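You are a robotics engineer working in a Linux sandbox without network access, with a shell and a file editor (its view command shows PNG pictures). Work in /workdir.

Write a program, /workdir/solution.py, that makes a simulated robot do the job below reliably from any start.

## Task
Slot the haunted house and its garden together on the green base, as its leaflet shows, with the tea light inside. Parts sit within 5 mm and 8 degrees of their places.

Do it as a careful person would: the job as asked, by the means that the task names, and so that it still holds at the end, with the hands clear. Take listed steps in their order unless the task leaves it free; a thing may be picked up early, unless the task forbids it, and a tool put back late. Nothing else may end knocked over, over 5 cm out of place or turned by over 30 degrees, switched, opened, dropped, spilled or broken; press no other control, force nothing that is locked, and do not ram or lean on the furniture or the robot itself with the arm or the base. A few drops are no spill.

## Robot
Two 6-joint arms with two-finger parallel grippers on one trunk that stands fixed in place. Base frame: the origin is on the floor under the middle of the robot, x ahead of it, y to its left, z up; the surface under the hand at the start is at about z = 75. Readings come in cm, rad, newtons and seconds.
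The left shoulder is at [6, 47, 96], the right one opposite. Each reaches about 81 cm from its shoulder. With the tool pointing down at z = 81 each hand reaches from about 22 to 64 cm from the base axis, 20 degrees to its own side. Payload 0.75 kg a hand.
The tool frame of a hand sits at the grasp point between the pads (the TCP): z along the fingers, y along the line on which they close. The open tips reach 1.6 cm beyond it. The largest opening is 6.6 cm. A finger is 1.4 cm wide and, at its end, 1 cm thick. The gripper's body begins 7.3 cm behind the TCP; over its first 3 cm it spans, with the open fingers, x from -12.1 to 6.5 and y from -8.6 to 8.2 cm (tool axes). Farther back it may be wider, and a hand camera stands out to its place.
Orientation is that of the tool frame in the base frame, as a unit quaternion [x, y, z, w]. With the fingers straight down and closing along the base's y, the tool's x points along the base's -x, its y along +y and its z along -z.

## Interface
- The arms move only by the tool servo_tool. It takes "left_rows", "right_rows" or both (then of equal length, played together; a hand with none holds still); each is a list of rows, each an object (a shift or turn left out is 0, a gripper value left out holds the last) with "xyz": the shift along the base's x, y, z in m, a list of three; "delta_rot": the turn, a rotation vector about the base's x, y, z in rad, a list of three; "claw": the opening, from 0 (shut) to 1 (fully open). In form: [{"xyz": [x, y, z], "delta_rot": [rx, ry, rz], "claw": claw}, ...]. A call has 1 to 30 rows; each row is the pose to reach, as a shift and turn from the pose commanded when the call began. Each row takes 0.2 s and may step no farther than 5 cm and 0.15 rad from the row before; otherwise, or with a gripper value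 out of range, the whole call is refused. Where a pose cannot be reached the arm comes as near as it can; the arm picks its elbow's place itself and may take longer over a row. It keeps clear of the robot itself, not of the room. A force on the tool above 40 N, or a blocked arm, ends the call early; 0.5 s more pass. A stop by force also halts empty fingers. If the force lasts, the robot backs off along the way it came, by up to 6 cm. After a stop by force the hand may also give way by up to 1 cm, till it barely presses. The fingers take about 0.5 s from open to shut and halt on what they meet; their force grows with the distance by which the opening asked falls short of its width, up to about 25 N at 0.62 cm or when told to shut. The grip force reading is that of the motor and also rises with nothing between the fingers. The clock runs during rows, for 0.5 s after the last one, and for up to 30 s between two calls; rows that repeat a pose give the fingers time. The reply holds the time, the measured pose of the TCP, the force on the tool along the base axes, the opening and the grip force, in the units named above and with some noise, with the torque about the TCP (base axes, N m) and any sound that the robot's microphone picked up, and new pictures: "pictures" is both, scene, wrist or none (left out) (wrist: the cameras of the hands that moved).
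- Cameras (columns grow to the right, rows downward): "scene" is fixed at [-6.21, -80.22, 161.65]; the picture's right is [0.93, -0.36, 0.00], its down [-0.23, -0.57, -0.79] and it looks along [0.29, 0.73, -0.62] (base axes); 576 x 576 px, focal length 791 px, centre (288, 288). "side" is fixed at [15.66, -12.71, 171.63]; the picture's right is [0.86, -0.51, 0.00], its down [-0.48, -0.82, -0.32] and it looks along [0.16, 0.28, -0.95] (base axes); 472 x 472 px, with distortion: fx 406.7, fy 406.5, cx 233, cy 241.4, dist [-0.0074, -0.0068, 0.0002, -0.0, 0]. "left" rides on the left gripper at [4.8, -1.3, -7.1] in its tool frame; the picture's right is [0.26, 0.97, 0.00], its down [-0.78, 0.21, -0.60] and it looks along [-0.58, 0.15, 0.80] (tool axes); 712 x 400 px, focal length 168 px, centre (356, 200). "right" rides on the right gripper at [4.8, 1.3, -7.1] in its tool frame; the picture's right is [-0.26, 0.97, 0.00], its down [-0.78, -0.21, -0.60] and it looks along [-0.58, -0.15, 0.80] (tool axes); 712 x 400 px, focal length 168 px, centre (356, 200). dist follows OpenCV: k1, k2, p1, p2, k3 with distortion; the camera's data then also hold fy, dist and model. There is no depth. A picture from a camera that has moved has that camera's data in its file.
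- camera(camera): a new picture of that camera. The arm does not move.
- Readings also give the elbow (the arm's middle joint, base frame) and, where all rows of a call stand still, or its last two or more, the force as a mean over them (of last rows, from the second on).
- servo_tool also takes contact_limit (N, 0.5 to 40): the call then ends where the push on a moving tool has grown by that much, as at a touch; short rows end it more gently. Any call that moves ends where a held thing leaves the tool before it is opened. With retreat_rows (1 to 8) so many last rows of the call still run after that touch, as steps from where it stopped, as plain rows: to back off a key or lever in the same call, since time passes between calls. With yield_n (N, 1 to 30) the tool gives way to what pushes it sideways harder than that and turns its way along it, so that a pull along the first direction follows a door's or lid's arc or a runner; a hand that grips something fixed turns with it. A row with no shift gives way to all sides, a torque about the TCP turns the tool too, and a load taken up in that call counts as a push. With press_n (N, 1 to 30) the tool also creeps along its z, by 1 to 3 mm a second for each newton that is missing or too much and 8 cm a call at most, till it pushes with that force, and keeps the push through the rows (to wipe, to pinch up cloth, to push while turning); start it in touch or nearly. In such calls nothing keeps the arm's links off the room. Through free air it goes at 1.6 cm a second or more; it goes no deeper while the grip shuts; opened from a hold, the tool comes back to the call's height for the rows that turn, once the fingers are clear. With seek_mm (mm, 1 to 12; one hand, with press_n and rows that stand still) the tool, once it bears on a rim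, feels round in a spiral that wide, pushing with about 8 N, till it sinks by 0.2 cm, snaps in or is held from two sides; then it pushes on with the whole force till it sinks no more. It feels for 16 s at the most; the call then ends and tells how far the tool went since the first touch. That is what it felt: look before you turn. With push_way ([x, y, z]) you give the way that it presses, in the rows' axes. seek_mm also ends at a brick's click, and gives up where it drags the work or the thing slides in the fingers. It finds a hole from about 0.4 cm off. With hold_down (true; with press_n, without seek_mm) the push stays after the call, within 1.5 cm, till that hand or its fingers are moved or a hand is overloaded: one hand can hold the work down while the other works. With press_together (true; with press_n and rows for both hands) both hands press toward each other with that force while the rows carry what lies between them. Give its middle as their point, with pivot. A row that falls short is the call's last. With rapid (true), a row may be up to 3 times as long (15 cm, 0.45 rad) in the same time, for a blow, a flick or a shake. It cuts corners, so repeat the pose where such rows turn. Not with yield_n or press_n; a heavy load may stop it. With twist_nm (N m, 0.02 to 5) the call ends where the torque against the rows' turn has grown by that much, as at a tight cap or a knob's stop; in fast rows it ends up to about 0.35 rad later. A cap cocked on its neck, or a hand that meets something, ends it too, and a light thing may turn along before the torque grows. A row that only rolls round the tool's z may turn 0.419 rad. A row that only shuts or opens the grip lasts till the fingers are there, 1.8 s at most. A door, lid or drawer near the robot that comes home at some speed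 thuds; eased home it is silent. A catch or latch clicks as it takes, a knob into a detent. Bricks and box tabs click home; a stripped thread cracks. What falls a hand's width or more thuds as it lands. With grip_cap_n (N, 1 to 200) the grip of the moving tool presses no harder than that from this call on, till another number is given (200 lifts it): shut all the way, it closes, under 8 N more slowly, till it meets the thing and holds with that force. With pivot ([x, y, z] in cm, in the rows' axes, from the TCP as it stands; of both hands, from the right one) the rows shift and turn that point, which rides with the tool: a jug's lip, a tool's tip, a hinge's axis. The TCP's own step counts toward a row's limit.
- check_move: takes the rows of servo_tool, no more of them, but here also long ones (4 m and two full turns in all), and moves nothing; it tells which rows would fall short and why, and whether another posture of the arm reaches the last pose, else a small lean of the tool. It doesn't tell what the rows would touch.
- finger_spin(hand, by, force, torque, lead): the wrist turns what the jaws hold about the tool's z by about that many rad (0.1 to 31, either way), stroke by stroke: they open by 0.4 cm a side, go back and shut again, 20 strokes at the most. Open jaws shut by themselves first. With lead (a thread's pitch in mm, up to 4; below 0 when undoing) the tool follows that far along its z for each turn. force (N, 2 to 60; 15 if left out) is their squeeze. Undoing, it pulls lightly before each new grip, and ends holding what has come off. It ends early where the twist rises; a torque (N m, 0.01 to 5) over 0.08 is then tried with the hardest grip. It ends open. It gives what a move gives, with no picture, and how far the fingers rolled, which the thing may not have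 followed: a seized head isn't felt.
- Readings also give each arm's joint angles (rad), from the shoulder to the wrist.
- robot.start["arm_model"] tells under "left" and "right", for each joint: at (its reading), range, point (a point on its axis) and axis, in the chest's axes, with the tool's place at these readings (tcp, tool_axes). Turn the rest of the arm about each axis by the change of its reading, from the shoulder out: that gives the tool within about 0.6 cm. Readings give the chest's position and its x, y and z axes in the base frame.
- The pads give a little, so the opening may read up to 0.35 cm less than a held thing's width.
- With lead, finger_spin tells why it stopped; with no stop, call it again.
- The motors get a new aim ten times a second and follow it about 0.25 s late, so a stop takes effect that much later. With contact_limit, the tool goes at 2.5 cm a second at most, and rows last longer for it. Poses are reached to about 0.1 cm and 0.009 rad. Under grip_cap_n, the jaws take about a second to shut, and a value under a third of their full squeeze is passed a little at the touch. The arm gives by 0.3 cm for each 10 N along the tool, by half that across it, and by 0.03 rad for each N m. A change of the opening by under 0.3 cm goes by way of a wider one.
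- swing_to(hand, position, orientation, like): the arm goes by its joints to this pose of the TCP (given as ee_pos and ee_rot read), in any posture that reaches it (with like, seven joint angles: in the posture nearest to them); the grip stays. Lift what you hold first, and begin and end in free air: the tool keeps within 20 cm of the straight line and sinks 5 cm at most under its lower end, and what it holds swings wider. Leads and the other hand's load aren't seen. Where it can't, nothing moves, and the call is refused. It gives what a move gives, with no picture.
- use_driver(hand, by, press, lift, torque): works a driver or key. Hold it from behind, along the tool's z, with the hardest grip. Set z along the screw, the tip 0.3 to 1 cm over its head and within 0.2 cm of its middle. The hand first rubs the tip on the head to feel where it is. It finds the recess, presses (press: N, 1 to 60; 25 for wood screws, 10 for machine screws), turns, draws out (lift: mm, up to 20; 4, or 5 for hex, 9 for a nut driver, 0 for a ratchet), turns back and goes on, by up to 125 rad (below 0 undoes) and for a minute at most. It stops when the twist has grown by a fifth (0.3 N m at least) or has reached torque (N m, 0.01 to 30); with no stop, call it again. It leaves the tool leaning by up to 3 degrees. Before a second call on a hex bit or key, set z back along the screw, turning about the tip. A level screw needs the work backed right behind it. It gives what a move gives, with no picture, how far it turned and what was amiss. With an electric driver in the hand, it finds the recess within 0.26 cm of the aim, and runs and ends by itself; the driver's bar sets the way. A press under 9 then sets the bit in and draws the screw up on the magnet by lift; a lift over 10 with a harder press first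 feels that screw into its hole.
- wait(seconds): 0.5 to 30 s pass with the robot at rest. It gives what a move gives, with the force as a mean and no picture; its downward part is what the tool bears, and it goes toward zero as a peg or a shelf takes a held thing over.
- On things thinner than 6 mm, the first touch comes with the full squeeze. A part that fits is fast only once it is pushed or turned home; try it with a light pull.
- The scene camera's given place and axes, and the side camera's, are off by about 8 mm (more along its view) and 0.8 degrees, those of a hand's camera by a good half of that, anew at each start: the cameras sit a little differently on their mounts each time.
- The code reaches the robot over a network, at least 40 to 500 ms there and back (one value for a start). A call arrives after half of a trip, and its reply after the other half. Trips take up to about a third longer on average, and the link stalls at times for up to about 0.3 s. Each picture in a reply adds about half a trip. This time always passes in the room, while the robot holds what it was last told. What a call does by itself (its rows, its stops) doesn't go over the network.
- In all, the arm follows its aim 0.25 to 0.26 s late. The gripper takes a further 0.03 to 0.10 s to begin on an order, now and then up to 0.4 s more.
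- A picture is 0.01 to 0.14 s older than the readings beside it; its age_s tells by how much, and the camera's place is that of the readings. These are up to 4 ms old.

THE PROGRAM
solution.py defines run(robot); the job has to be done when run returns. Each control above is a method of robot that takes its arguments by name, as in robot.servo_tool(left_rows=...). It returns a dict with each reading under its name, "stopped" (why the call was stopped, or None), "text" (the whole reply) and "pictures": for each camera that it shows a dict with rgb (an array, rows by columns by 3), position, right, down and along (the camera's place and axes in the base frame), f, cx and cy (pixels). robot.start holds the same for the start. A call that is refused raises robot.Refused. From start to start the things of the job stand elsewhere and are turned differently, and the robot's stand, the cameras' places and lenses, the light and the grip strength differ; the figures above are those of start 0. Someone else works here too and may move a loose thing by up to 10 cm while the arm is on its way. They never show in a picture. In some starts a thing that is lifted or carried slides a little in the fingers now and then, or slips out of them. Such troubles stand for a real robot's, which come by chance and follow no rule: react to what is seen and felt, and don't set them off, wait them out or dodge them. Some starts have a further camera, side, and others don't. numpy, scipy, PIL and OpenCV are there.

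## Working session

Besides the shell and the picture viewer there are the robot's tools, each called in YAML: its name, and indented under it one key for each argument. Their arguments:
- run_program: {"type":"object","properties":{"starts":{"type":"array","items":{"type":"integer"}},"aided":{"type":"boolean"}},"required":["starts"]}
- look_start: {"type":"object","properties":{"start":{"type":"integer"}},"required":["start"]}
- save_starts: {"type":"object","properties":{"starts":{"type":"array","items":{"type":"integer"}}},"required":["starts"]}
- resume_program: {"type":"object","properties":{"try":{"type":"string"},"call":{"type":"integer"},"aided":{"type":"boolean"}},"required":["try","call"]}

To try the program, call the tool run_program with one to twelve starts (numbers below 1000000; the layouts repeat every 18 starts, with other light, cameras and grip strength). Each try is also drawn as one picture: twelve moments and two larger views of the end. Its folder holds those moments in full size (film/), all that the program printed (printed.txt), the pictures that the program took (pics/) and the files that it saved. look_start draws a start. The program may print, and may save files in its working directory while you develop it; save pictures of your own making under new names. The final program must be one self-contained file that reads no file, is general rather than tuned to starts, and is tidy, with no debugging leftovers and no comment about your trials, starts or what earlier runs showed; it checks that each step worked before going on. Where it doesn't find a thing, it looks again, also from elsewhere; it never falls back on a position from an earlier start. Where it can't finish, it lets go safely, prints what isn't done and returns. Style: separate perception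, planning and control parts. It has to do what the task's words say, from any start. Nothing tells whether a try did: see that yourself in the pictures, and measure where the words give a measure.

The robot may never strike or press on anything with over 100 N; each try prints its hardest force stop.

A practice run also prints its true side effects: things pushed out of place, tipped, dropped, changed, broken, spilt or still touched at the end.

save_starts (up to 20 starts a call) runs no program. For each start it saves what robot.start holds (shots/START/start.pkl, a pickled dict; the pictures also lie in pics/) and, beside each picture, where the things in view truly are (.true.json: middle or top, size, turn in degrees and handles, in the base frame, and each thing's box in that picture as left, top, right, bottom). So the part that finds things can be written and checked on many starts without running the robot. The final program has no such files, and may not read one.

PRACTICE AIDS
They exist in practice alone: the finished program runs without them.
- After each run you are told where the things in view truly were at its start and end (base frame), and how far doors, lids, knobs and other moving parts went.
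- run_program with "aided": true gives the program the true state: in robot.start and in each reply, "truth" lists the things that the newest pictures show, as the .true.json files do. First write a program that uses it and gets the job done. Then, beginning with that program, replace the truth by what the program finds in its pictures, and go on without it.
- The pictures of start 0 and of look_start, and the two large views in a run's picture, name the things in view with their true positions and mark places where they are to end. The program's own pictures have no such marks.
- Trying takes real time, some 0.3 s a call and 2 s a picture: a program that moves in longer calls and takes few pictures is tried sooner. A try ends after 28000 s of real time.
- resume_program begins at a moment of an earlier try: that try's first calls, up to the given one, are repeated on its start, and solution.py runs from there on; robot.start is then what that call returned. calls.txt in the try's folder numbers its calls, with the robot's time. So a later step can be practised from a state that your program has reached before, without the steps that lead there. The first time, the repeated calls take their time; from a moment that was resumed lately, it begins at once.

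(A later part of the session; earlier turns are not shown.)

```bash
cd /workdir && cat dev/src/m4*.py; cat dev/lk.py; cat dev/q1.py; cat dev/s2.py
```

```text
# ==================================================================================================
# Control
# ==================================================================================================

DEAD_BAND = np.array([4.6, 13.0, 6.2, 2.6, 2.3, 5.3]) / 1000
SCATTER = np.array([2.2, 2.5, 3.0, 2.2, 2.6, 3.2]) / 1000
ENCODER_STEP = 0.00153
ROW_SHIFT, ROW_TURN, ROWS_PER_CALL = 3.5, 0.125, 21
STIFFNESS = 12.0
HARDEST_PUSH, FREE_PULL = 13.0, 5.5


class Arms:
    """Moves the arms through joint angles, and takes up the play of each joint as it reverses.

    `aim` holds the readings at which an arm would rest if nothing touched it, and `play` how far each
    joint's command stands off that.
    """

    def __init__(self, robot, world):
        self.robot, self.world, self.reply = robot, world, robot.start
        self.aim = dict(world.joints)
        self.play = {side: np.zeros(6) for side in SIDES}
        self.knocks = 0

    def _call(self, **arguments):
        try:
            self.reply = self.robot.servo_tool(**arguments)
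        except self.robot.Refused as refusal:
            raise Setback(f"a move was refused ({refusal})") from refusal
        self.world.read(self.reply)
        return self.reply

    def pictures(self, sides):
        """Views of the hands' cameras, with the arms at rest."""
        reply = self._call(pictures="wrist", **{side + "_rows": [{"xyz": [0, 0, 0]}] for side in sides})
        self.world.age()
        return [View(self.world, side, reply["pictures"][side]) for side in sides]

    def push(self, side):
        """The force in N with which a hand presses down, the joints' friction included."""
        return self.reply[side + "_wrist_force"][2]

    def grip(self, side, gap):
        self._call(**{side + "_rows": [{"xyz": [0, 0, 0], "claw": gap / MAX_GAP}] * 2})

    def shut(self, side, width):
        """Shuts the fingers on a thing. A plate is first eased into their middle, as a snatch can wedge it."""
        if width <= PLY:
            self.grip(side, width + 0.08)
            self.relax(side)
        self.grip(side, 0)
        self.relax(side)

    def _send(self, side, commands, gap=None, **options):
        """Plays commanded joints, from the present ones on. Returns whether nothing stopped the arm."""
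        chain, tools = self.world.chains[side], []
        for last, command in zip(commands, commands[1:]):
            step = to_twist(inverse(chain.forward(last)) @ chain.forward(command))
            count = int(max(np.linalg.norm(step[:3]) / 4.2, np.linalg.norm(step[3:]) / 0.14)) + 1
            tools += [chain.forward(joints) for joints in np.linspace(last, command, count + 1)[1:]]
        origin = chain.forward(commands[0])
        for first in range(0, len(tools), ROWS_PER_CALL):
            batch = tools[first:first + ROWS_PER_CALL]
            rows = [{"xyz": list((tool - origin)[:3, 3] / 100),
                     "delta_rot": list(to_twist(tool @ inverse(origin))[3:])} for tool in batch]
            if gap is not None:
                rows[0]["claw"] = gap / MAX_GAP
            if self._call(**{side + "_rows": rows}, **options)["stopped"]:
                return False
            origin = batch[-1]
        return True

    def follow(self, side, path, gap=None, pressing=False, **options):
        """Takes an arm through true joints, one for each row. Returns whether nothing stopped it.

        When pressing, the arm is taken to stand off its aim by contact rather than by friction.
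        """
        before, play = self.world.joints[side], self.play[side]
        aim = self.aim[side] if pressing else before
        commands = [aim + play]
        for joints in path - self.world.error(side):
            moving = np.abs(joints - aim) > 0.45 * ENCODER_STEP
            play = np.where(moving, np.sign(joints - aim) * DEAD_BAND, play)
            aim = np.where(moving, joints, aim)
            commands.append(aim + play)
        done = self._send(side, commands, gap, **options)
        after = self.world.joints[side]
        if not pressing:
            stuck = np.abs(after - before) < 1.5 * ENCODER_STEP
            play = np.where(stuck, np.clip(commands[-1] - after, -DEAD_BAND, DEAD_BAND), play)
        self.aim[side] = aim if pressing and done and "short by" not in self.reply["text"] else after
        self.play[side] = play if done else np.zeros(6)
        return done

    def relax(self, side):
        """Takes the push off an arm, so that nothing springs when the fingers open."""
        self._send(side, [self.aim[side] + self.play[side], self.world.joints[side]])
        self.aim[side], self.play[side] = self.world.joints[side], np.zeros(6)

    def travel(self, side, stations, gap=None):
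        """Goes through stations in joint space at an even pace, and ends gently."""
        chain, last, path = self.world.chains[side], self.world.true_joints(side), []
        for station in stations:
            tools = [chain.forward(joints) for joints in np.linspace(last, station, 25)]
            steps = np.array([to_twist(inverse(first) @ second) for first, second in zip(tools, tools[1:])])
            rows = 24 * (np.linalg.norm(steps.reshape(-1, 2, 3), axis=2) / [ROW_SHIFT, ROW_TURN]).max()
            if rows > 0.02:
                path += list(np.linspace(last, station, int(rows) + 2)[1:])
            last = station
        path = path or [last]
        if len(path) > 2:
            path.insert(-1, 0.3 * path[-2] + 0.7 * path[-1])
        for rows in (path, [last]):
            if not self.follow(side, rows, gap):
                self.knocks += "left the tool" not in self.reply["stopped"]
                break
            if (miss := np.linalg.norm(self.miss(side, chain.forward(last))[:3])) < 2.5 or miss > 5:
                return miss < 2.5
        return False

    def line(self, side, tool, pace=1.0, pressing=False, **options):
        """Moves the tool straight to a pose, by `pace` cm a row."""
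        chain = self.world.chains[side]
        start = chain.forward(self.aim[side] + self.world.error(side)) if pressing else self.world.frame(side)
        step = to_twist(inverse(start) @ tool)
        count = int(max(np.linalg.norm(step[:3]) / pace, np.linalg.norm(step[3:]) / 0.06)) + 1
        path = [chain.solve(start @ from_twist(step * share)) for share in np.linspace(0, 1, count + 1)[1:]]
        return all(joints is not None for joints in path) and self.follow(side, path, None, pressing, **options)

    def touch_down(self, side, most, force):
        """Lowers the tool in short steps, by so much at most, till it presses with about this force."""
        start = self.world.frame(side)
        for depth in np.arange(0.2, most + 0.1, 0.2):
            if self.push(side) < force:
                self.line(side, moved(start, -depth * UP), pressing=True)

    def draw_out(self, side, height):
        """Lifts what a hand grips by about a height, and rocks it edgeways while it binds.

        Returns whether it came free; if not, the hand is back where it was.
        """
        start, lift, aside = self.world.frame(side), height, 0.0
        for _ in range(6):
            self.line(side, moved(start, lift * UP + aside * np.cross(UP, start[:3, 1])), 0.4, pressing=True)
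            if self.world.frame(side)[2, 3] > start[2, 3] + 0.55 * height:
                return True
            if self.push(side) > -FREE_PULL:
                lift += 0.4
            else:
                aside = -aside or 0.4
        self.line(side, start, 0.4, pressing=True)
        self.relax(side)
        return False

    def miss(self, side, tool, about=np.eye(4)):
        """The twist that is left to a tool pose, in a frame that rides with the tool."""
        return to_twist(inverse(self.world.frame(side) @ about) @ tool @ about)

    def dip(self, side, depth, **options):
        """Lowers the tool by the shoulder alone, so that no other joint adds its scatter."""
        return self.follow(side, [self.world.chains[side].swung(self.world.true_joints(side), -depth)], **options)

    def _correction(self, side, miss, effect):
        """The turns that best remove a miss, given that each joint that moves adds some scatter."""
        options = []
        for chosen in itertools.product((0, 1), repeat=6):
            used = effect * chosen
            turns = np.linalg.solve(used.T @ used + np.eye(6) / 0.15 ** 2, used.T @ miss)
            scatter = SCATTER * np.where(turns * self.play[side] < 0, 1.4, 1)
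            options.append((((used @ turns - miss) ** 2).sum() + ((used * scatter) ** 2).sum(), turns))
        return min(options, key=lambda option: option[0])[1]

    def settle(self, side, tool, about, tolerance, tries=4, dipping=False):
        """Corrects by the joint readings. Returns the miss that is left, in units of the tolerance.

        Before dipping, a miss along the arc of the shoulder counts by its height alone.
        """
        world = self.world
        for attempt in range(tries + 1):
            miss, scale = self.miss(side, tool, about), np.diag(1 / tolerance)
            effect = adjoint(inverse(world.frame(side) @ about)) @ world.chains[side].twists(world.true_joints(side))
            if dipping:
                scale[:, 2] -= (np.arange(6) != 2) * effect[:, 1] / effect[2, 1] / tolerance
            left = np.abs(scale @ miss).max()
            if attempt and self.push(side) > HARDEST_PUSH:
                self.relax(side)
                return np.inf
            if left < 1 or attempt == tries:
                return left
            if np.linalg.norm(miss[:3]) > 0.8 or np.linalg.norm(miss[3:]) > 0.1:
                self.line(side, tool, 0.7)
            else:
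                turns = self._correction(side, scale @ miss, scale @ effect)
                if not turns.any():
                    return left
                self.follow(side, [world.true_joints(side) + turns])
import sys;sys.path.insert(0,'dev')
import eng
from eng import *
model=pickle.load(open('/workdir/dev/model.pkl','rb'))
CH={a:Chain(model[a],np.array([0,0,96.])) for a in SIDES}
def rundir(r):
    a,_,b=str(r).partition('.');return glob.glob(f'/workdir/runs/{int(a):03d}_start{b or "*"}')[0]
def log(r): return {e['n']:e for e in pickle.load(open(rundir(r)+'/log.pkl','rb'))}
def looks(r,want=None):
    with open(rundir(r)+'/looks.pkl','rb') as f:
        while True:
            try: L=pickle.load(f)
            except EOFError: return
            if want is None or L['n'] in want: yield L
def world_of(snap):
    w=World.__new__(World);w.__dict__.update({k:copy.copy(v) for k,v in snap.items()});w.chains=CH;return w
def views_of(L,w):
    g=dict(w.gain);out=[]
    for s,png in L['views']:
        v=View(w,s);v.rgb=cv2.imdecode(png,1).astype(np.float32)*g.get(s,np.float32(1));v.blur=blur_of(v.rgb);out.append(v)
    return out
def rel(T): return f"{T[:3,3]} {np.degrees(to_twist(T)[3:])}"
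def crop_at(w,v,name,hw=110,hh=75):
    c=v.project(apply(inverse(w.frame(eye(v.side),v))@w.frame(name,v),SHAPES[name].centre))
    x=int(np.clip(c[0],hw,712-hw));y=int(np.clip(c[1],hh,400-hh));return (x-hw,y-hh,x+hw,y+hh)
if __name__=='__main__':
    # lk.py run n,n,n cols mode(full|crop|raw|both) [scale]
    ims=[];lab=[];mode=sys.argv[4];sc=int(sys.argv[5]) if len(sys.argv)>5 else (1 if mode=='full' else 3)
    want=sys.argv[2].split(',')
    for L in looks(sys.argv[1],[int(x.rstrip('lr')) for x in want]):
        w=world_of(L['after'])
        for v in views_of(L,w):
            if not (str(L['n']) in want or f"{L['n']}{v.side[0]}" in want): continue
            f=L['focus'] if L['focus'] in w.local else 'base'
            c=None if mode=='full' else crop_at(w,v,f,330//sc,225//sc)
            if mode in('raw','both'): ims.append(overlay(w,v,[],sc,c));lab.append(f"{L['n']}{v.side[0]}")
            if mode!='raw': ims.append(overlay(w,v,w.things()+[v.side],sc,c));lab.append(f"{L['n']}{v.side[0]}")
    cv2.imwrite('/workdir/dev/a.png',mont(ims,int(sys.argv[3]),1,lab))
import sys;sys.path.insert(0,'dev')
from lk import *
L=log(sys.argv[1]);side=sys.argv[2]
for n in range(int(sys.argv[3]),int(sys.argv[4])+1):
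    e=L.get(n)
    if e is None: continue
    if n==int(sys.argv[3]) and len(sys.argv)>5: print(e.keys())
    r=e.get('reply',e)
    rows=e.get('args',{}).get(side+'_rows') if 'args' in e else None
    print(n,r.get('time_s'),r.get(side+'_ee_pos'),'F',r.get(side+'_wrist_force'),'T',r.get(side+'_wrist_torque'),'gap',r.get(side+'_finger_gap'),r.get(side+'_gripper_force'),len(rows) if rows else None,np.round(np.array(rows[-1]['xyz'])*100,2) if rows else '',(r.get('stopped') or '')[:70])
import sys;sys.path.insert(0,'dev')
from lk import *
def show(r,n,name,jam=False):
    L=next(looks(r,[n]));w=world_of(L['after']);t=time.time()
    tr=plan_transfer(w,name,(),[final_place(name)] if jam else ())
    if tr is None: print(r,n,name,None,f'{time.time()-t:.1f}s');return w,None
    T=(tr.source if tr.source is not None else tr.place.frame(w))@tr.grip;T2=tr.place.frame(w)@tr.grip
    print(r,n,name,f'cost {tr.cost:.1f}',tr.side,'lean %.0f %.0f'%(angle_between(T[:3,2],-UP),angle_between(T2[:3,2],-UP)),'stretch %.3f %.3f'%(stretch(w.chains[tr.side],T),stretch(w.chains[tr.side],moved(T2,tr.place.entries[0]*UP))),apply(tr.grip,TIP),tr.place.parent,tr.place.final,tr.place.local[:3,3],f'{time.time()-t:.1f}s');return w,tr
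show('25.70',23,'tea light');show('25.70',29,'tea light')
show('25.70',119,'first side wall');show('25.70',128,'first side wall')
show('25.59',295,'bat');show('25.59',362,'bat');show('25.59',362,'bat',True)
w,tr=show('25.61',323,'forked tree')
way=Descent(w,'forked tree',tr.place);t=time.time();r=Traveller(w,'left').any_route(way.top);print(r and len(r),time.time()-t)
show('25.59',1000,'first pumpkin');show('16.68',60,'tea light') if 0 else 0
```

```bash
cd /workdir && head -60 runs/039_start95/trace.txt | cut -c1-220; cat runs/039_start95/printed.txt | tail -20 | cut -c1-200
```

```text
[0 0s] survey 
[2 6s]   grip -> 1.50 gap 1.47 force 0.0
[4 8s]   grip -> 4.00 gap 3.97 force 0.1
[6 10s]   grip -> 6.60 gap 6.58 force 0.1
[7 11s]   calibrate -> right [-0.51 -0.34  0.23  0.01  0.    0.  ]
[9 13s]   grip -> 1.50 gap 1.52 force 0.0
[11 17s]   grip -> 4.00 gap 4.0 force 0.1
[13 20s]   grip -> 6.60 gap 6.6 force 0.0
[14 21s]   calibrate -> left [-0.12  0.07  0.12 -0.    0.    0.  ]
[17 24s]    look l: base None | r: base None 
[17 24s]    find base 2 True None [42.28 11.9  76.5 ] [0.   0.03 2.19] tilt 0 7.9s
[17 24s]    find wall rack 2 True None [46.61 35.39 76.48] [ 0.03 -0.    0.18] tilt 0 5.9s
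[17 24s]    find garden rack 2 True None [ 49.74 -13.71  76.49] [ 0.   -0.01  0.06] tilt 0 6.2s
[20 50s]    look l: base (362, 0.72) | r: base (357, 0.82) 
[20 50s]    find roof 4 True None [59.49 20.9  79.93] [ -0.05  -0.03 -92.82] tilt 0 9.9s
[20 50s]    find tea light 4 False  6.7s
[20 50s]    find first pumpkin 4 True None [ 66.05 -24.12  75.67] [-31.94  40.52  72.51] tilt 48 11.4s
[20 50s]    find second pumpkin 4 True None [63.3  -7.94 76.69] [ -5.31 107.37   4.76] tilt 107 12.2s
[20 50s] search ('tea light',)
[22 82s]    look l: base (242, 0.84) 
[24 88s]    look l: base (562, 0.7) 
[24 88s]    find tea light 2 False  2.9s
[26 94s]    look r: base (281, 0.88) 
[28 99s]    look r: base (263, 0.83) 
[28 99s]    find tea light 2 True None [57.89  1.14 75.  ] [ 0.01 -0.01  3.65] tilt 0 3.7s
[30 107s]    look l: base (498, 0.86) [('l', 'leaflet', (64, 0.0))]
[33 116s]    look l: base (249, 0.87) 
[33 116s]    find tea light 2 True None [57.61  1.08 75.1 ] [-0.05 -0.06  5.08] tilt 0 2.1s
[33 116s] search ('first pumpkin', array([ 66.21, -23.36,  76.32]))
[36 127s]    look r: base (0, 0.0) 
[38 131s]    look r: base (437, 0.8) 
[38 131s]    find first pumpkin 2 True None [ 65.91 -24.15  75.84] [-31.57  42.6   72.21] tilt 49 7.1s
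[38 131s] search ('second pumpkin', array([64.33, -7.86, 76.29]))
[38 131s] park left
[43 158s]    look r: base (161, 0.9) 
[45 165s]    look r: base (233, 0.84) 
[45 165s]    find second pumpkin 2 True None [63.36 -8.03 76.69] [ -0.19 102.43   3.75] tilt 102 6.2s
[45 165s]   survey -> base [43.21 12.02 76.46] [0.05 0.08 0.21]
wall rack [47.49 34.63 76.4 ] [0.13 0.11 0.31]
garden rack [ 50.34 -14.01  76.47] [-0.14 -0.06  0.33]
leaflet [66.66 10.4  74.85] [-0.09  0.95  0.62]
roof [59.6  20.72 79.94] [ -0.11  -0.09 -93.39]
tea light [57.63  1.   75.1 ] [-0.03 -0.07  4.28]
first pumpkin [ 65.92 -24.12  75.79] [-31.89  41.84  70.74]
second pumpkin [63.36 -8.03 76.69] [ -0.19 102.43   3.75]
{'left': array([-0.34, -0.48,  0.79,  0.6 , -2.29, -2.18]), 'right': array([ 1.73,  0.41, -0.74, -4.26, -1.89,  4.07])}
[45 165s] ===== tea light 
[45 165s] take tea light left lean 36 pinch [ 0.   -0.29  1.2 ] at [57.63  1.   75.1 ] tilt 0 -> base True
[47 200s]    look l: base (31, 0.9) F (74, 0.07)  in base [ 14.38 -11.11  -1.33] [-0.08 -0.13  4.05] 
[47 200s]    find tea light 1 True None [62.56 -0.71 75.  ] [-0.03 -0.01 -0.74] tilt 0 2.2s
tea light: it lies otherwise than it did
[47 200s] search ('tea light', array([62.56, -0.71, 76.9 ]))
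[47 200s] park left
[50 214s]    look r: base (189, 0.8) 
[52 220s]    look r: base (241, 0.83) 
[52 220s]    find tea light 2 True None [62.59 -0.65 75.05] [-0.01 -0.05  0.06] tilt 0 3.3s
tea light: no grip was found for it
[52 220s] search ('tea light', array([62.59, -0.65, 76.95]))
[54 229s]    look r: base (167, 0.81) 
[56 234s]    look r: base (243, 0.83) 
tea light: it lies otherwise than it did
tea light: no grip was found for it
tea light: no grip was found for it
tea light: no grip was found for it
tea light: no grip was found for it
tea light: no grip was found for it
tea light: no grip was found for it
tea light: no grip was found for it
first pumpkin: the fingers did not get round it
first pumpkin: it does not go in
Not done: tea light, door wall, rear wall, first side wall, second side wall, roof, bat
```

```bash
cd /workdir && grep -nE "^[a-z ]+: |=====|STOP|TEXT" runs/039_start91/trace.txt | cut -c1-200 | head -40;  ls runs/039_start95 | head -30
```

```text
62:[61 230s] ===== tea light 
78:[83 313s]    STOP stopped in row 1 (right hand): the force on the tool changed by as much as was asked; the commanded pose now l
86:[91 327s] ===== door wall 
110:[122 400s] ===== rear wall 
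134:[155 461s] ===== first side wall 
150:[176 516s]    STOP stopped in row 1 (left hand): the force on the tool changed by as much as was asked; the commanded pose now li
165:[202 554s] ===== second side wall 
195:[247 630s] ===== roof 
224:[288 703s] ===== bat 
250:[319 768s] ===== forked tree 
298:[389 922s] ===== tall tree 
350:[473 1091s] ===== gravestone 
397:[539 1240s] ===== ghost 
421:[574 1308s] ===== moon 
437:moon: it sticks
457:moon: it sticks
477:moon: it sticks
497:moon: it sticks
517:moon: it sticks
537:moon: it sticks
557:moon: it sticks
577:moon: it sticks
578:[764 1704s] ===== first pumpkin 
641:[841 1931s] ===== second pumpkin 
670:[881 2036s] ===== gate 
681:[898 2086s]    TEXT left hand out of reach, approached as far as the arm can: row 21 (row 21: joint 6 at its end (1 is at the shoulder); short by 0.5 cm and 0.052 rad)
717:[955 2188s] ===== first fence 
741:[987 2267s] ===== second fence 
calls.txt
end.pkl
film
film.png
log.pkl
looks.pkl
pics
printed.txt
solution.py
state_155.pkl
state_247.pkl
state_283.pkl
state_360.pkl
state_396.pkl
state_45.pkl
state_611.pkl
state_647.pkl
state_680.pkl
state_712.pkl
state_76.pkl
trace.txt
```

```bash
cd /workdir && python3 dev/lk.py 39.95 33,47,50,52 2 full && cat dev/src/m1*.py
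```

```text
# ==================================================================================================
# Models of the kit and of the hands
# ==================================================================================================

TABLE_Z = 75.0
SIDES = ("left", "right")

# OPEN stands for whatever the models don't cover, HIDDEN for the robot's own bulk.
(OPEN, HIDDEN, FINGER, GREEN, SAND, SLOT, BURNT, RECESS, PINE, OAK, DOWEL, PURPLE, YELLOW, MOON, ORANGE,
 BARK, BLACK, GREY, WHITE, SLATE, FLAME, STEM, PAPER) = range(23)
COLOURS = np.array([
    (170, 165, 160), (70, 64, 58), (80, 72, 64), (150, 175, 96), (235, 212, 160), (42, 32, 22),
    (95, 65, 45), (84, 63, 49), (235, 192, 140), (190, 150, 102), (160, 128, 90), (145, 86, 134),
    (260, 196, 82), (290, 250, 112), (240, 122, 55), (145, 97, 63), (75, 62, 55), (152, 140, 130),
    (255, 235, 216), (70, 62, 58), (300, 240, 150), (120, 115, 45), (270, 250, 232)], np.float32)

PLY = 0.3
BOARD = 1.5
TAB_DEPTH = 1.0
MOUTH = 0.57
PLATE_AXES = np.array([[0, 0, 1, 0], [1, 0, 0, 0], [0, 1, 0, 0], [0, 0, 0, 1]], float)


@dataclass
class Hold:
    """A place on a part for the finger tips, what they span there and how much it is shunned."""

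    y: float
    z: float
    width: float = PLY
    cost: float = 0.0


@dataclass
class Shape:
    """What a thing looks like and how it may be held.

    A plate stands in its own y-z plane with its shoulders at z = 0. `pinches` are the holds for
    fingers that close along x, and `waists` those on the edges of a plate that has fallen flat.
    `foot` is the half width and the lowest z of what goes into a slot. `rests` are the ways in which
    it may lie on a level surface, as the turn about its y in degrees.
    """

    solids: list
    kind: str = "fixture"
    pinches: tuple = ()
    waists: tuple = ()
    foot: tuple = (0.0, 0.0)
    rests: tuple = (0,)

    @property
    def round(self):
        return self.kind in ("light", "pumpkin")

    def __post_init__(self):
        self.corners = np.concatenate([solid.corners for solid in self.solids])
        self.centre = (self.corners.min(0) + self.corners.max(0)) / 2
        points = np.concatenate([solid.edge_point for solid in self.solids] +
                                [solid.surface(0.5)[0] for solid in self.solids] + [self.corners])
        self.points = points[np.unique(np.round(points / 0.3), axis=0, return_index=True)[1]]
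        self.radius = np.linalg.norm(self.corners - self.centre, axis=1).max()

    def skin(self):
        """Samples of the surface as rows of point, normal, material and area; rare colours count more."""
        pitch, rows = self.radius / (5 if self.round else 11), []
        for solid in self.solids:
            points, faces = solid.surface(pitch, 0.02)
            rows.append(np.c_[points, solid.normal[faces], solid.material[faces],
                              np.full(len(faces), pitch ** 2)])
        rows = np.concatenate(rows)
        for material in np.unique(rows[:, 6]):
            rows[rows[:, 6] == material, 7] /= max(np.mean(rows[:, 6] == material), 0.03) ** 0.35
        return rows[rows[:, 6] != OPEN]


def resting(shape, tip, yaw=0.0):
    """The pose of a shape, tipped over by so many degrees, with its centre over the origin."""
    turn = pose(yaw=yaw, pitch=tip)
    x, y, _ = apply(turn, shape.centre)
    return moved(turn, [-x, -y, -apply(turn, shape.corners)[:, 2].min()])


def mirrored(*pieces):
    """The whole outline from the pieces of its right half, which run from bottom to top."""
    half = np.concatenate([np.asarray(piece, float).reshape(-1, 2) for piece in pieces])
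    return np.r_[half, (half * [-1, 1])[::-1][half[::-1, 0] > 1e-6]]


def tab(half_width, middle=0.0):
    """The outline of a chamfered tab; of one in the middle, only the right half."""
    right = np.array([(half_width - 0.15, -TAB_DEPTH), (half_width, -0.75), (half_width, 0)])
    return np.r_[right[::-1] * [-1, 1], right] + [middle, 0] if middle else right


def window(middle, half_width, bottom, top):
    return np.r_[[(middle - half_width, bottom), (middle + half_width, bottom)],
                 arc(middle, top - half_width, half_width, 0, 180, 7)]


def plywood(outline, paint, decals=(), frame=np.eye(4)):
    """A plate cut from plywood, painted alike on both faces and burnt at the edges."""
    both = [(level(loop, PLY / 2), colour) for loop, colour in decals]
    both += [(level(loop, -PLY / 2)[::-1], colour) for loop, colour in decals]
    return loft([level(outline, z) for z in (-PLY / 2, PLY / 2)], BURNT, paint, both,
                frame @ PLATE_AXES, convex=False)


def plate(outline, paint, decals, pinches, waists=()):
    """A flat part, with the (y, z) of its pinches, the best first, and the (z, width) of its waists."""
    lowest = outline[:, 1].min()
    foot = np.abs(outline[outline[:, 1] < lowest + 0.5, 0]).max(), lowest
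    return Shape([plywood(outline, paint, decals)], "plate",
                 tuple(Hold(y, z, PLY, 0.7 * rank) for rank, (y, z) in enumerate(pinches)),
                 tuple(Hold(0, z, width) for z, width in waists), foot, (90, 0))


def plates():
    """The flat parts of the kit."""
    gable = [(5.2, 0), (5.2, 6.2), (4.42, 6.83), (4.19, 6.3), (4.19, 3.1), (3.81, 3.1), (3.81, 6.3),
             (3.58, 6.85), (3.58, 7.51), (0, 10.4)]
    gable_pinches = ((0, 8.2), (1.6, 7.2), (-1.6, 7.2))
    pickets = [[(y + 0.35, 2.1), (y + 0.35, 2.55), (y, 3.0), (y - 0.35, 2.55), (y - 0.35, 2.1)]
               for y in (3.85, 2.75, 1.65, 0.55)]
    both = (-1, 1)
    return {
        "rear wall": plate(
            mirrored(tab(2.2), gable), PURPLE,
            [(window(1.72 * s, 0.82, 2.58, 5.4), YELLOW) for s in both],
            gable_pinches),
        "door wall": plate(
            mirrored(tab(0.8, 2.4), gable), PURPLE,
            [(window(2.52 * s, 0.62, 2.16, 4.62), YELLOW) for s in both] +
            [(window(0, 1.12, 0.04, 4.05), ORANGE), (arc(0, 7.0, 1.12), YELLOW)],
            gable_pinches),
        "side wall": plate(
            mirrored([(2.78, 0), (3.01, 0.55), (3.01, 3.1), (3.39, 3.1), (3.39, 0.55), (3.62, 0),
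                      (4.4, 0), (4.4, 6.6)]), PURPLE,
            [(window(1.1 * s, 0.68, 2.17, 5.05), YELLOW) for s in both], ((0, 4.7),)),
        "fence": plate(
            mirrored(tab(2.8), [(4.2, 0)], *pickets), WHITE,
            [(rectangle(1.1 * k - 0.2, 1.1 * k + 0.2, 0.75, 1.6), OPEN) for k in range(-3, 4)],
            ((0, 1.2), (2.2, 1.7), (-2.2, 1.7))),
        "moon": plate(
            mirrored(tab(1.0), [(1.5, 0), (0.38, 0.8)], arc(0, 8.8, 2.31, -80.5, 90, 14)), MOON,
            [(mirrored([(1.48, 0), (0.38, 0.8)]), BLACK), (rectangle(-0.38, 0.38, 0.8, 6.5), BLACK)],
            ((0, 8.6),), ((8.8, 4.6), (5.2, 0.76), (3.2, 0.76))),
        "forked tree": plate(
            mirrored(tab(1.2), [(1.7, 0), (0.85, 0.8), (0.8, 4.42), (2.0, 6.3), (3.05, 7.25),
                                (2.8, 7.6), (2.1, 7.0), (2.03, 8.25), (2.8, 9.25), (2.55, 9.5),
                                (1.97, 8.95), (1.87, 9.8), (1.32, 9.8), (1.6, 6.85), (0.45, 5.15),
                                (0.19, 4.8), (0.19, 2.2)]), BARK, [],
            ((0, 3.4), (1.75, 6.3), (-1.75, 6.3)), ((3.5, 1.6), (2.2, 1.65))),
        "tall tree": plate(
            mirrored([(0.19, 2.2), (0.19, 0.55), (0.42, 0), (1.7, 0), (0.84, 0.85), (0.7, 5.58),
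                      (2.45, 6.7), (2.9, 8.8), (2.38, 8.92), (2.03, 7.05), (0.52, 6.08),
                      (0.1, 10.8)]), BARK, [],
            ((0, 7.4), (0, 9.0), (2.2, 6.8), (-2.2, 6.8)), ((4.6, 1.45), (3.3, 1.55))),
        "ghost": plate(
            mirrored(tab(1.4), [(2.0, 0), (1.6, 2.22), (2.2, 3.2)], arc(0, 4.2, 1.41, -23, 90, 7)),
            WHITE, [(arc(0, 3.5, 0.3, count=8), BLACK)] +
            [(arc(0.5 * s, 4.45, 0.24, count=8), BLACK) for s in both], ((0, 3.6),), ((4.3, 2.8), (2.1, 3.3))),
        "gate": plate(
            mirrored(tab(1.64), [(2.2, 0)], arc(0, 2.4, 2.21, 0, 90, 7)), ORANGE,
            [(rectangle(0.7 * k - 0.12, 0.7 * k + 0.12, 0.6, top), BLACK)
             for k, top in zip(range(-2, 3), (3.15, 3.65, 3.8, 3.65, 3.15))],
            ((0, 2.9), (0, 3.3)), ((2.0, 4.4),)),
        "gravestone": plate(
            mirrored(tab(0.8), [(1.4, 0)], arc(0, 2.4, 1.41, 0, 90, 6)), GREY,
            [(rectangle(-0.15, 0.15, 1.15, 3.0), BLACK), (rectangle(-0.7, 0.7, 2.15, 2.45), BLACK)],
            ((0, 2.0),), ((2.0, 2.8),)),
        "bat": plate(
            mirrored([(0.19, 0.78), (0.19, 0.35), (0.38, 0), (0.62, 0), (0.68, 1.3), (1.3, 1.68),
                      (1.9, 1.45), (2.25, 2.0), (2.9, 2.02), (2.45, 3.27), (1.5, 3.0), (0.6, 2.48),
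                      (0.5, 3.2), (0.2, 2.8)]), BLACK, [],
            ((0, 2.05), (1.4, 1.7), (-1.4, 1.7)), ((0.75, 1.3),)),
    }


RIDGE = 0.386
CREST = 1.8
EAVES = 4.89


def roof():
    """Two slabs, a keel and a notched crest. The ridge runs along y, with the origin under it."""
    slabs = [loft([level([(0, 0), (6.05, -EAVES), (6.24, -4.656), (0, RIDGE)], z) for z in (-4.6, 4.6)],
                  SLATE, BURNT, frame=pose(yaw=yaw) @ PLATE_AXES) for yaw in (90, -90)]
    keel = loft([level(rectangle(-0.85, 0.85, -y, y), z) for y, z in ((2.4, -1.75), (2.95, -0.7))], DOWEL)
    crest = plywood(mirrored([(3.2, -0.1), (3.2, CREST), (0.42, CREST), (0.19, CREST - 0.55),
                              (0.19, CREST - 1.0)]), ORANGE, frame=pose(z=RIDGE))
    return Shape(slabs + [keel, crest], "roof", (Hold(0, RIDGE + 0.35),))


def tea_light():
    """Where the fingers find no room beside its body, they take it by its plastic flame."""
    return Shape([lathe([(1.88, 0), (1.88, 1.68)], WHITE, 24),
                  lathe([(0.25, 1.95), (0.42, 2.55), (0.3, 3.15), (0.06, 3.8)], FLAME, 8)],
                 "light", (Hold(0, 1.3, 3.8), Hold(0, 1.6, 3.8, 1.0), Hold(0, 2.65, 0.8, 2.5)), rests=(0, 90, 132))


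PEG = 0.8


def pumpkin():
    """The origin is where the peg leaves the body."""
    return Shape([lathe([(0.5, 0), (1.15, 0.3), (1.38, 0.95), (1.32, 1.5), (1.02, 2.05)], ORANGE),
                  lathe([(0.16, -PEG), (0.29, -0.6), (0.29, 0.02)], OAK, 8),
                  lathe([(0.2, 2.03), (0.17, 2.8)], STEM, 8)],
                 "pumpkin", (Hold(0, 1.1, 2.76),), foot=(0.29, -PEG), rests=(0, 48, 110))


def board(half_x, half_y, paint, sides, decals):
    """A slab with its origin in the middle of its top."""
    outline = rectangle(-half_x, half_x, -half_y, half_y)
    return Shape([loft([level(outline, z) for z in (-BOARD, 0)], sides, paint,
                       [(level(loop, 0), colour) for loop, colour in decals])])


def slot_marks(slots, width):
    """The dark openings of slots, each given as (x, y, half the length of the tab that it takes)."""
    lip = width / 2 - 0.12
    return [(rectangle(x - width / 2, x + width / 2, y - half - lip, y + half + lip), SLOT)
            for x, y, half in slots]


SLOTS = {
    "base": ((6.4, -10.3, 1.0), (6.2, 0, 2.2), (4.3, 10, 1.2), (1.0, -10.3, 1.4), (-0.2, 2.4, 0.8),
             (-0.2, -2.4, 0.8), (-2.8, 10, 0.8), (-7.4, 7.8, 2.8), (-7.4, -7.8, 2.8), (-7.4, 0, 1.64)),
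    "wall rack": ((10.5, 0, 2.2), (6.3, 2.4, 0.8), (6.3, -2.4, 0.8), (2.1, 0, 4.4), (-2.1, 0, 4.4),
                  (-6.3, 0, 2.8), (-10.5, 0, 2.8)),
    "garden rack": ((8.8, 0, 1.0), (4.6, 4.2, 1.2), (4.6, -4.4, 1.7), (0.4, 4.2, 1.64), (0.4, -4.0, 1.4),
                    (-3.8, 4.2, 0.8), (-3.8, -3.8, 0.68)),
}
HOLES = {"base": ((-3.9, 4.2), (-3.9, -5.2)), "wall rack": (), "garden rack": ((-8.6, 3.0), (-8.6, -3.0))}
RECESS_DEPTH = 0.4
LEAFLET_LEAN = 31.0


def fixtures():
    holes = {name: [(arc(x, y, 0.46 if name == "base" else 0.34, count=10), SLOT) for x, y in spots]
             for name, spots in HOLES.items()}
    path = [([(-8.95, -1.9), (-0.33, -0.97), (-0.33, 0.97), (-8.95, 1.9)], SAND)]
    recess = [(arc(3, 0, 2.03, count=24), RECESS)]
    return {
        "base": board(8.97, 13.47, GREEN, SLOT,
                      path + recess + holes["base"] + slot_marks(SLOTS["base"], MOUTH)),
        "wall rack": board(12.55, 6.0, OAK, DOWEL, slot_marks(SLOTS["wall rack"], 0.36)),
        "garden rack": board(10.8, 8.0, PINE, DOWEL,
                             holes["garden rack"] + slot_marks(SLOTS["garden rack"], 0.36)),
        "leaflet": Shape([box(0, 0.3, -21.4, 21.4, 0, 31.2, PAPER, pose(pitch=LEAFLET_LEAN))]),
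    }


def kit():
    """The shape of every thing by its name."""
    shapes = {**fixtures(), **plates(), "roof": roof(), "tea light": tea_light(), "pumpkin": pumpkin()}
    for name in ("side wall", "fence", "pumpkin"):
        shapes["first " + name] = shapes["second " + name] = shapes.pop(name)
    return shapes


SHAPES = kit()


def tipped(frame):
    """Whether a part in this pose has fallen over."""
    return angle_between(frame[:3, 2], UP) > 45


def edgewise(name, grip):
    """Whether a grip, the tool's pose in a part's frame, is one on the edges of a plate."""
    return SHAPES[name].kind == "plate" and abs(grip[1, 1]) > 0.7


# The rack in which each plate comes, and its place there.
RACKED = {
    "rear wall": ("wall rack", pose(10.5, 0)),
    "door wall": ("wall rack", pose(6.3, 0)),
    "first side wall": ("wall rack", pose(2.1, 0, -TAB_DEPTH)),
    "second side wall": ("wall rack", pose(-2.1, 0, -TAB_DEPTH)),
    "first fence": ("wall rack", pose(-6.3, 0)),
    "second fence": ("wall rack", pose(-10.5, 0)),
    "moon": ("garden rack", pose(8.8, 0)),
    "forked tree": ("garden rack", pose(4.6, 4.2)),
    "tall tree": ("garden rack", pose(4.6, -4.4, -TAB_DEPTH)),
    "gate": ("garden rack", pose(0.4, 4.2)),
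    "ghost": ("garden rack", pose(0.4, -4.0)),
    "gravestone": ("garden rack", pose(-3.8, 4.2)),
    "bat": ("garden rack", pose(-3.8, -3.8, -0.9)),
}

# The steps of the leaflet: each part with its place on the base, whose x points to its rear.
STEPS = {
    "tea light": pose(3, 0, -RECESS_DEPTH),
    "door wall": pose(-0.2, 0),
    "rear wall": pose(6.2, 0),
    "first side wall": pose(3, -4, yaw=90),
    "second side wall": pose(3, 4, yaw=90),
    "roof": pose(3, 0, 10.4, yaw=90),
    "bat": pose(3, 0, 10.4 + RIDGE + CREST - 1.78),
    "forked tree": pose(4.3, 10),
    "tall tree": pose(4.3, 10, yaw=90),
    "gravestone": pose(-2.8, 10),
    "ghost": pose(1.0, -10.3),
    "moon": pose(6.4, -10.3),
    "first pumpkin": pose(-3.9, 4.2),
    "second pumpkin": pose(-3.9, -5.2),
    "gate": pose(-7.4, 0),
    "first fence": pose(-7.4, -7.8),
    "second fence": pose(-7.4, 7.8),
}

# The parts that are set on another part, and those that have to wait for another one.
SUPPORT = {"bat": "roof", "tall tree": "forked tree"}
NEEDS = {**dict(zip(list(STEPS)[1:7], STEPS)), **SUPPORT}

# The heights over its place at which a part enters what guides it, if not the length of a tab.
ENTRIES = {"tea light": (RECESS_DEPTH,), "first side wall": (6.85, 3.75), "second side wall": (6.85, 3.75),
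           "roof": (1.8,), "bat": (1.78,), "tall tree": (5.3, 2.95),
           "first pumpkin": (PEG,), "second pumpkin": (PEG,)}

# The hand, in its tool frame. A finger is given by rows of z, its two x and its inner and outer y.
MAX_GAP = 6.6
TIP = np.array([0.35, 0.0, 1.63])
FINGER_TIP = ((-1.5, -1.233, 1.47, 0.3, 1.5), (1.63, -0.138, 0.837, 0.0, 0.194))
FINGER_NECK = ((-5.5, -2.8, 3.3, 0.1, 2.75), (-1.5, -1.28, 1.55, 0.25, 1.56))
FINGER_ROOT = ((-7.3, -2.4, 2.6, 0.2, 2.9), (-5.5, -2.8, 3.3, 0.1, 2.75))


def finger(rows, sign, material):
    return loft([level(rectangle(x0, x1, sign * y0, sign * y1), z) for z, x0, x1, y0, y1 in rows], material)


FINGERS = {sign: (finger(FINGER_TIP, sign, FINGER), finger(FINGER_NECK, sign, HIDDEN),
                  finger(FINGER_ROOT, sign, HIDDEN)) for sign in (-1, 1)}
PALM = (box(-3.6, 3.6, -8.4, 8.4, -10.9, -7.3, HIDDEN),
        box(-12.1, -3.6, -4.5, 4.5, -15.0, -9.5, HIDDEN),
        box(-3.6, 3.6, -3.6, 3.6, -23.0, -10.9, HIDDEN))
CAMERA_HOUSING = {"left": box(3.0, 6.5, -3.2, 0.2, -9.8, -6.9, HIDDEN),
                  "right": box(3.0, 6.5, -0.2, 3.2, -9.8, -6.9, HIDDEN)}
CAMERA_MOUNT = {"left": from_twist([4.8, -1.3, -7.1, -0.5440, -0.4188, 1.2640]),
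                "right": from_twist([4.8, 1.3, -7.1, -0.4489, -0.5823, 1.7595])}
FOREARM = box(-3.5, 3.5, -3.5, 3.5, -3.0, 33.0, HIDDEN)
STAND = box(-20.0, 17.7, -62.0, 62.0, 60.0, 83.7, OPEN)
ARM_FOOT = (lathe([(10.0, -13.0), (10.0, -7.6), (5.3, -3.4)], HIDDEN), lathe([(5.5, -8.0), (5.0, 4.0)], HIDDEN))


def finger_solids(gap):
    """The pieces of both fingers with their poses in the tool frame."""
    return [(solid, pose(y=sign * gap / 2)) for sign in (-1, 1) for solid in FINGERS[sign]]


def hand_solids(side, gap):
    return finger_solids(gap) + [(solid, np.eye(4)) for solid in (*PALM, CAMERA_HOUSING[side])]


class Chain:
    """The kinematics of one arm, whose last three axes meet in the wrist."""

    JOINTS = [0, 1, 3, 4, 5, 6]

    def __init__(self, model, chest):
        self.home = np.array(model["at"])[self.JOINTS]
        self.limits = np.array(model["range"])[self.JOINTS]
        self.point = np.array(model["point"])[self.JOINTS] + chest
        self.axis = unit(np.array(model["axis"])[self.JOINTS])
        self.tool = pose(*(np.array(model["tcp"]) + chest))
        self.tool[:3, :3] = Rotation.from_matrix(np.array(model["tool_axes"]).T).as_matrix()
        self.shoulder, self.elbow, self.wrist = self.point[[1, 2, 4]]

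    def links(self, joints):
        """How far each link has moved from its pose in the model."""
        motion, result = np.eye(4), []
        for axis, point, angle in zip(self.axis, self.point, joints - self.home):
            turn = from_twist(np.r_[0, 0, 0, axis * angle])
            turn[:3, 3] = point - turn[:3, :3] @ point
            motion = motion @ turn
            result.append(motion)
        return result

    def forward(self, joints):
        return self.links(joints)[-1] @ self.tool

    def twists(self, joints):
        """The twist of the tool, about the base's origin, for a turn of each joint."""
        links = np.array(self.links(joints))
        axes = np.einsum("jab,jb->ja", links[:, :3, :3], self.axis)
        points = np.einsum("jab,jb->ja", links[:, :3, :3], self.point) + links[:, :3, 3]
        return np.r_[np.cross(points, axes).T, axes.T]

    def swung(self, joints, height):
        """The joints after the shoulder alone has raised the tool by this height."""
        shoulder = self.twists(joints)[:, 1]
        rise = (shoulder[:3] + np.cross(shoulder[3:], self.forward(joints)[:3, 3]))[2]
        return joints + np.eye(6)[1] * height / rise

    def forearm(self, joints):
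        """A frame at the elbow whose z points to the wrist."""
        along = unit(self.wrist - self.elbow)
        frame = pose(*self.elbow)
        frame[:3, :3] = np.c_[self.axis[2], np.cross(along, self.axis[2]), along]
        return self.links(joints)[2] @ frame

    def _turn_onto(self, joint, start, end):
        axis = self.axis[joint]
        return np.arctan2(axis @ skew(start) @ end, start @ end - (axis @ start) * (axis @ end))

    def _turn(self, joint, angle):
        return cv2.Rodrigues(self.axis[joint] * angle)[0]

    def _wrapped(self, joint, change):
        return (self.home[joint] + change + np.pi) % (2 * np.pi) - np.pi

    def solve(self, tool):
        """The joints for a tool pose, elbow up and wrist bent down; None where it is too far."""
        motion = tool @ inverse(self.tool)
        reach = apply(motion, self.wrist) - self.shoulder
        upper, lower = self.elbow - self.shoulder, self.wrist - self.elbow
        cosine = (reach @ reach - upper @ upper - lower @ lower) / (
            2 * np.linalg.norm(upper) * np.linalg.norm(lower))
        if abs(cosine) >= 1:
            return None
        waist = self._turn_onto(0, skew(self.axis[1]) @ UP, reach)
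        elbow = np.arccos(cosine) - self._turn_onto(2, upper, lower)
        turn = self._turn(0, waist)
        lift = self._turn_onto(1, upper + self._turn(2, elbow) @ lower, turn.T @ reach)
        rest = (turn @ self._turn(1, lift) @ self._turn(2, elbow)).T @ motion[:3, :3]
        aim = rest @ self.axis[5]
        pitch = np.arccos(np.clip(aim @ self.axis[3], -1, 1)) - self.home[4]
        roll = self._turn_onto(3, self._turn(4, pitch) @ self.axis[5], aim)
        rest = (self._turn(3, roll) @ self._turn(4, pitch)).T @ rest
        spin = self._turn_onto(5, self.axis[4], rest @ self.axis[4])
        changes = waist, lift, elbow, roll, pitch, spin
        return np.array([self._wrapped(joint, change) for joint, change in enumerate(changes)])
```

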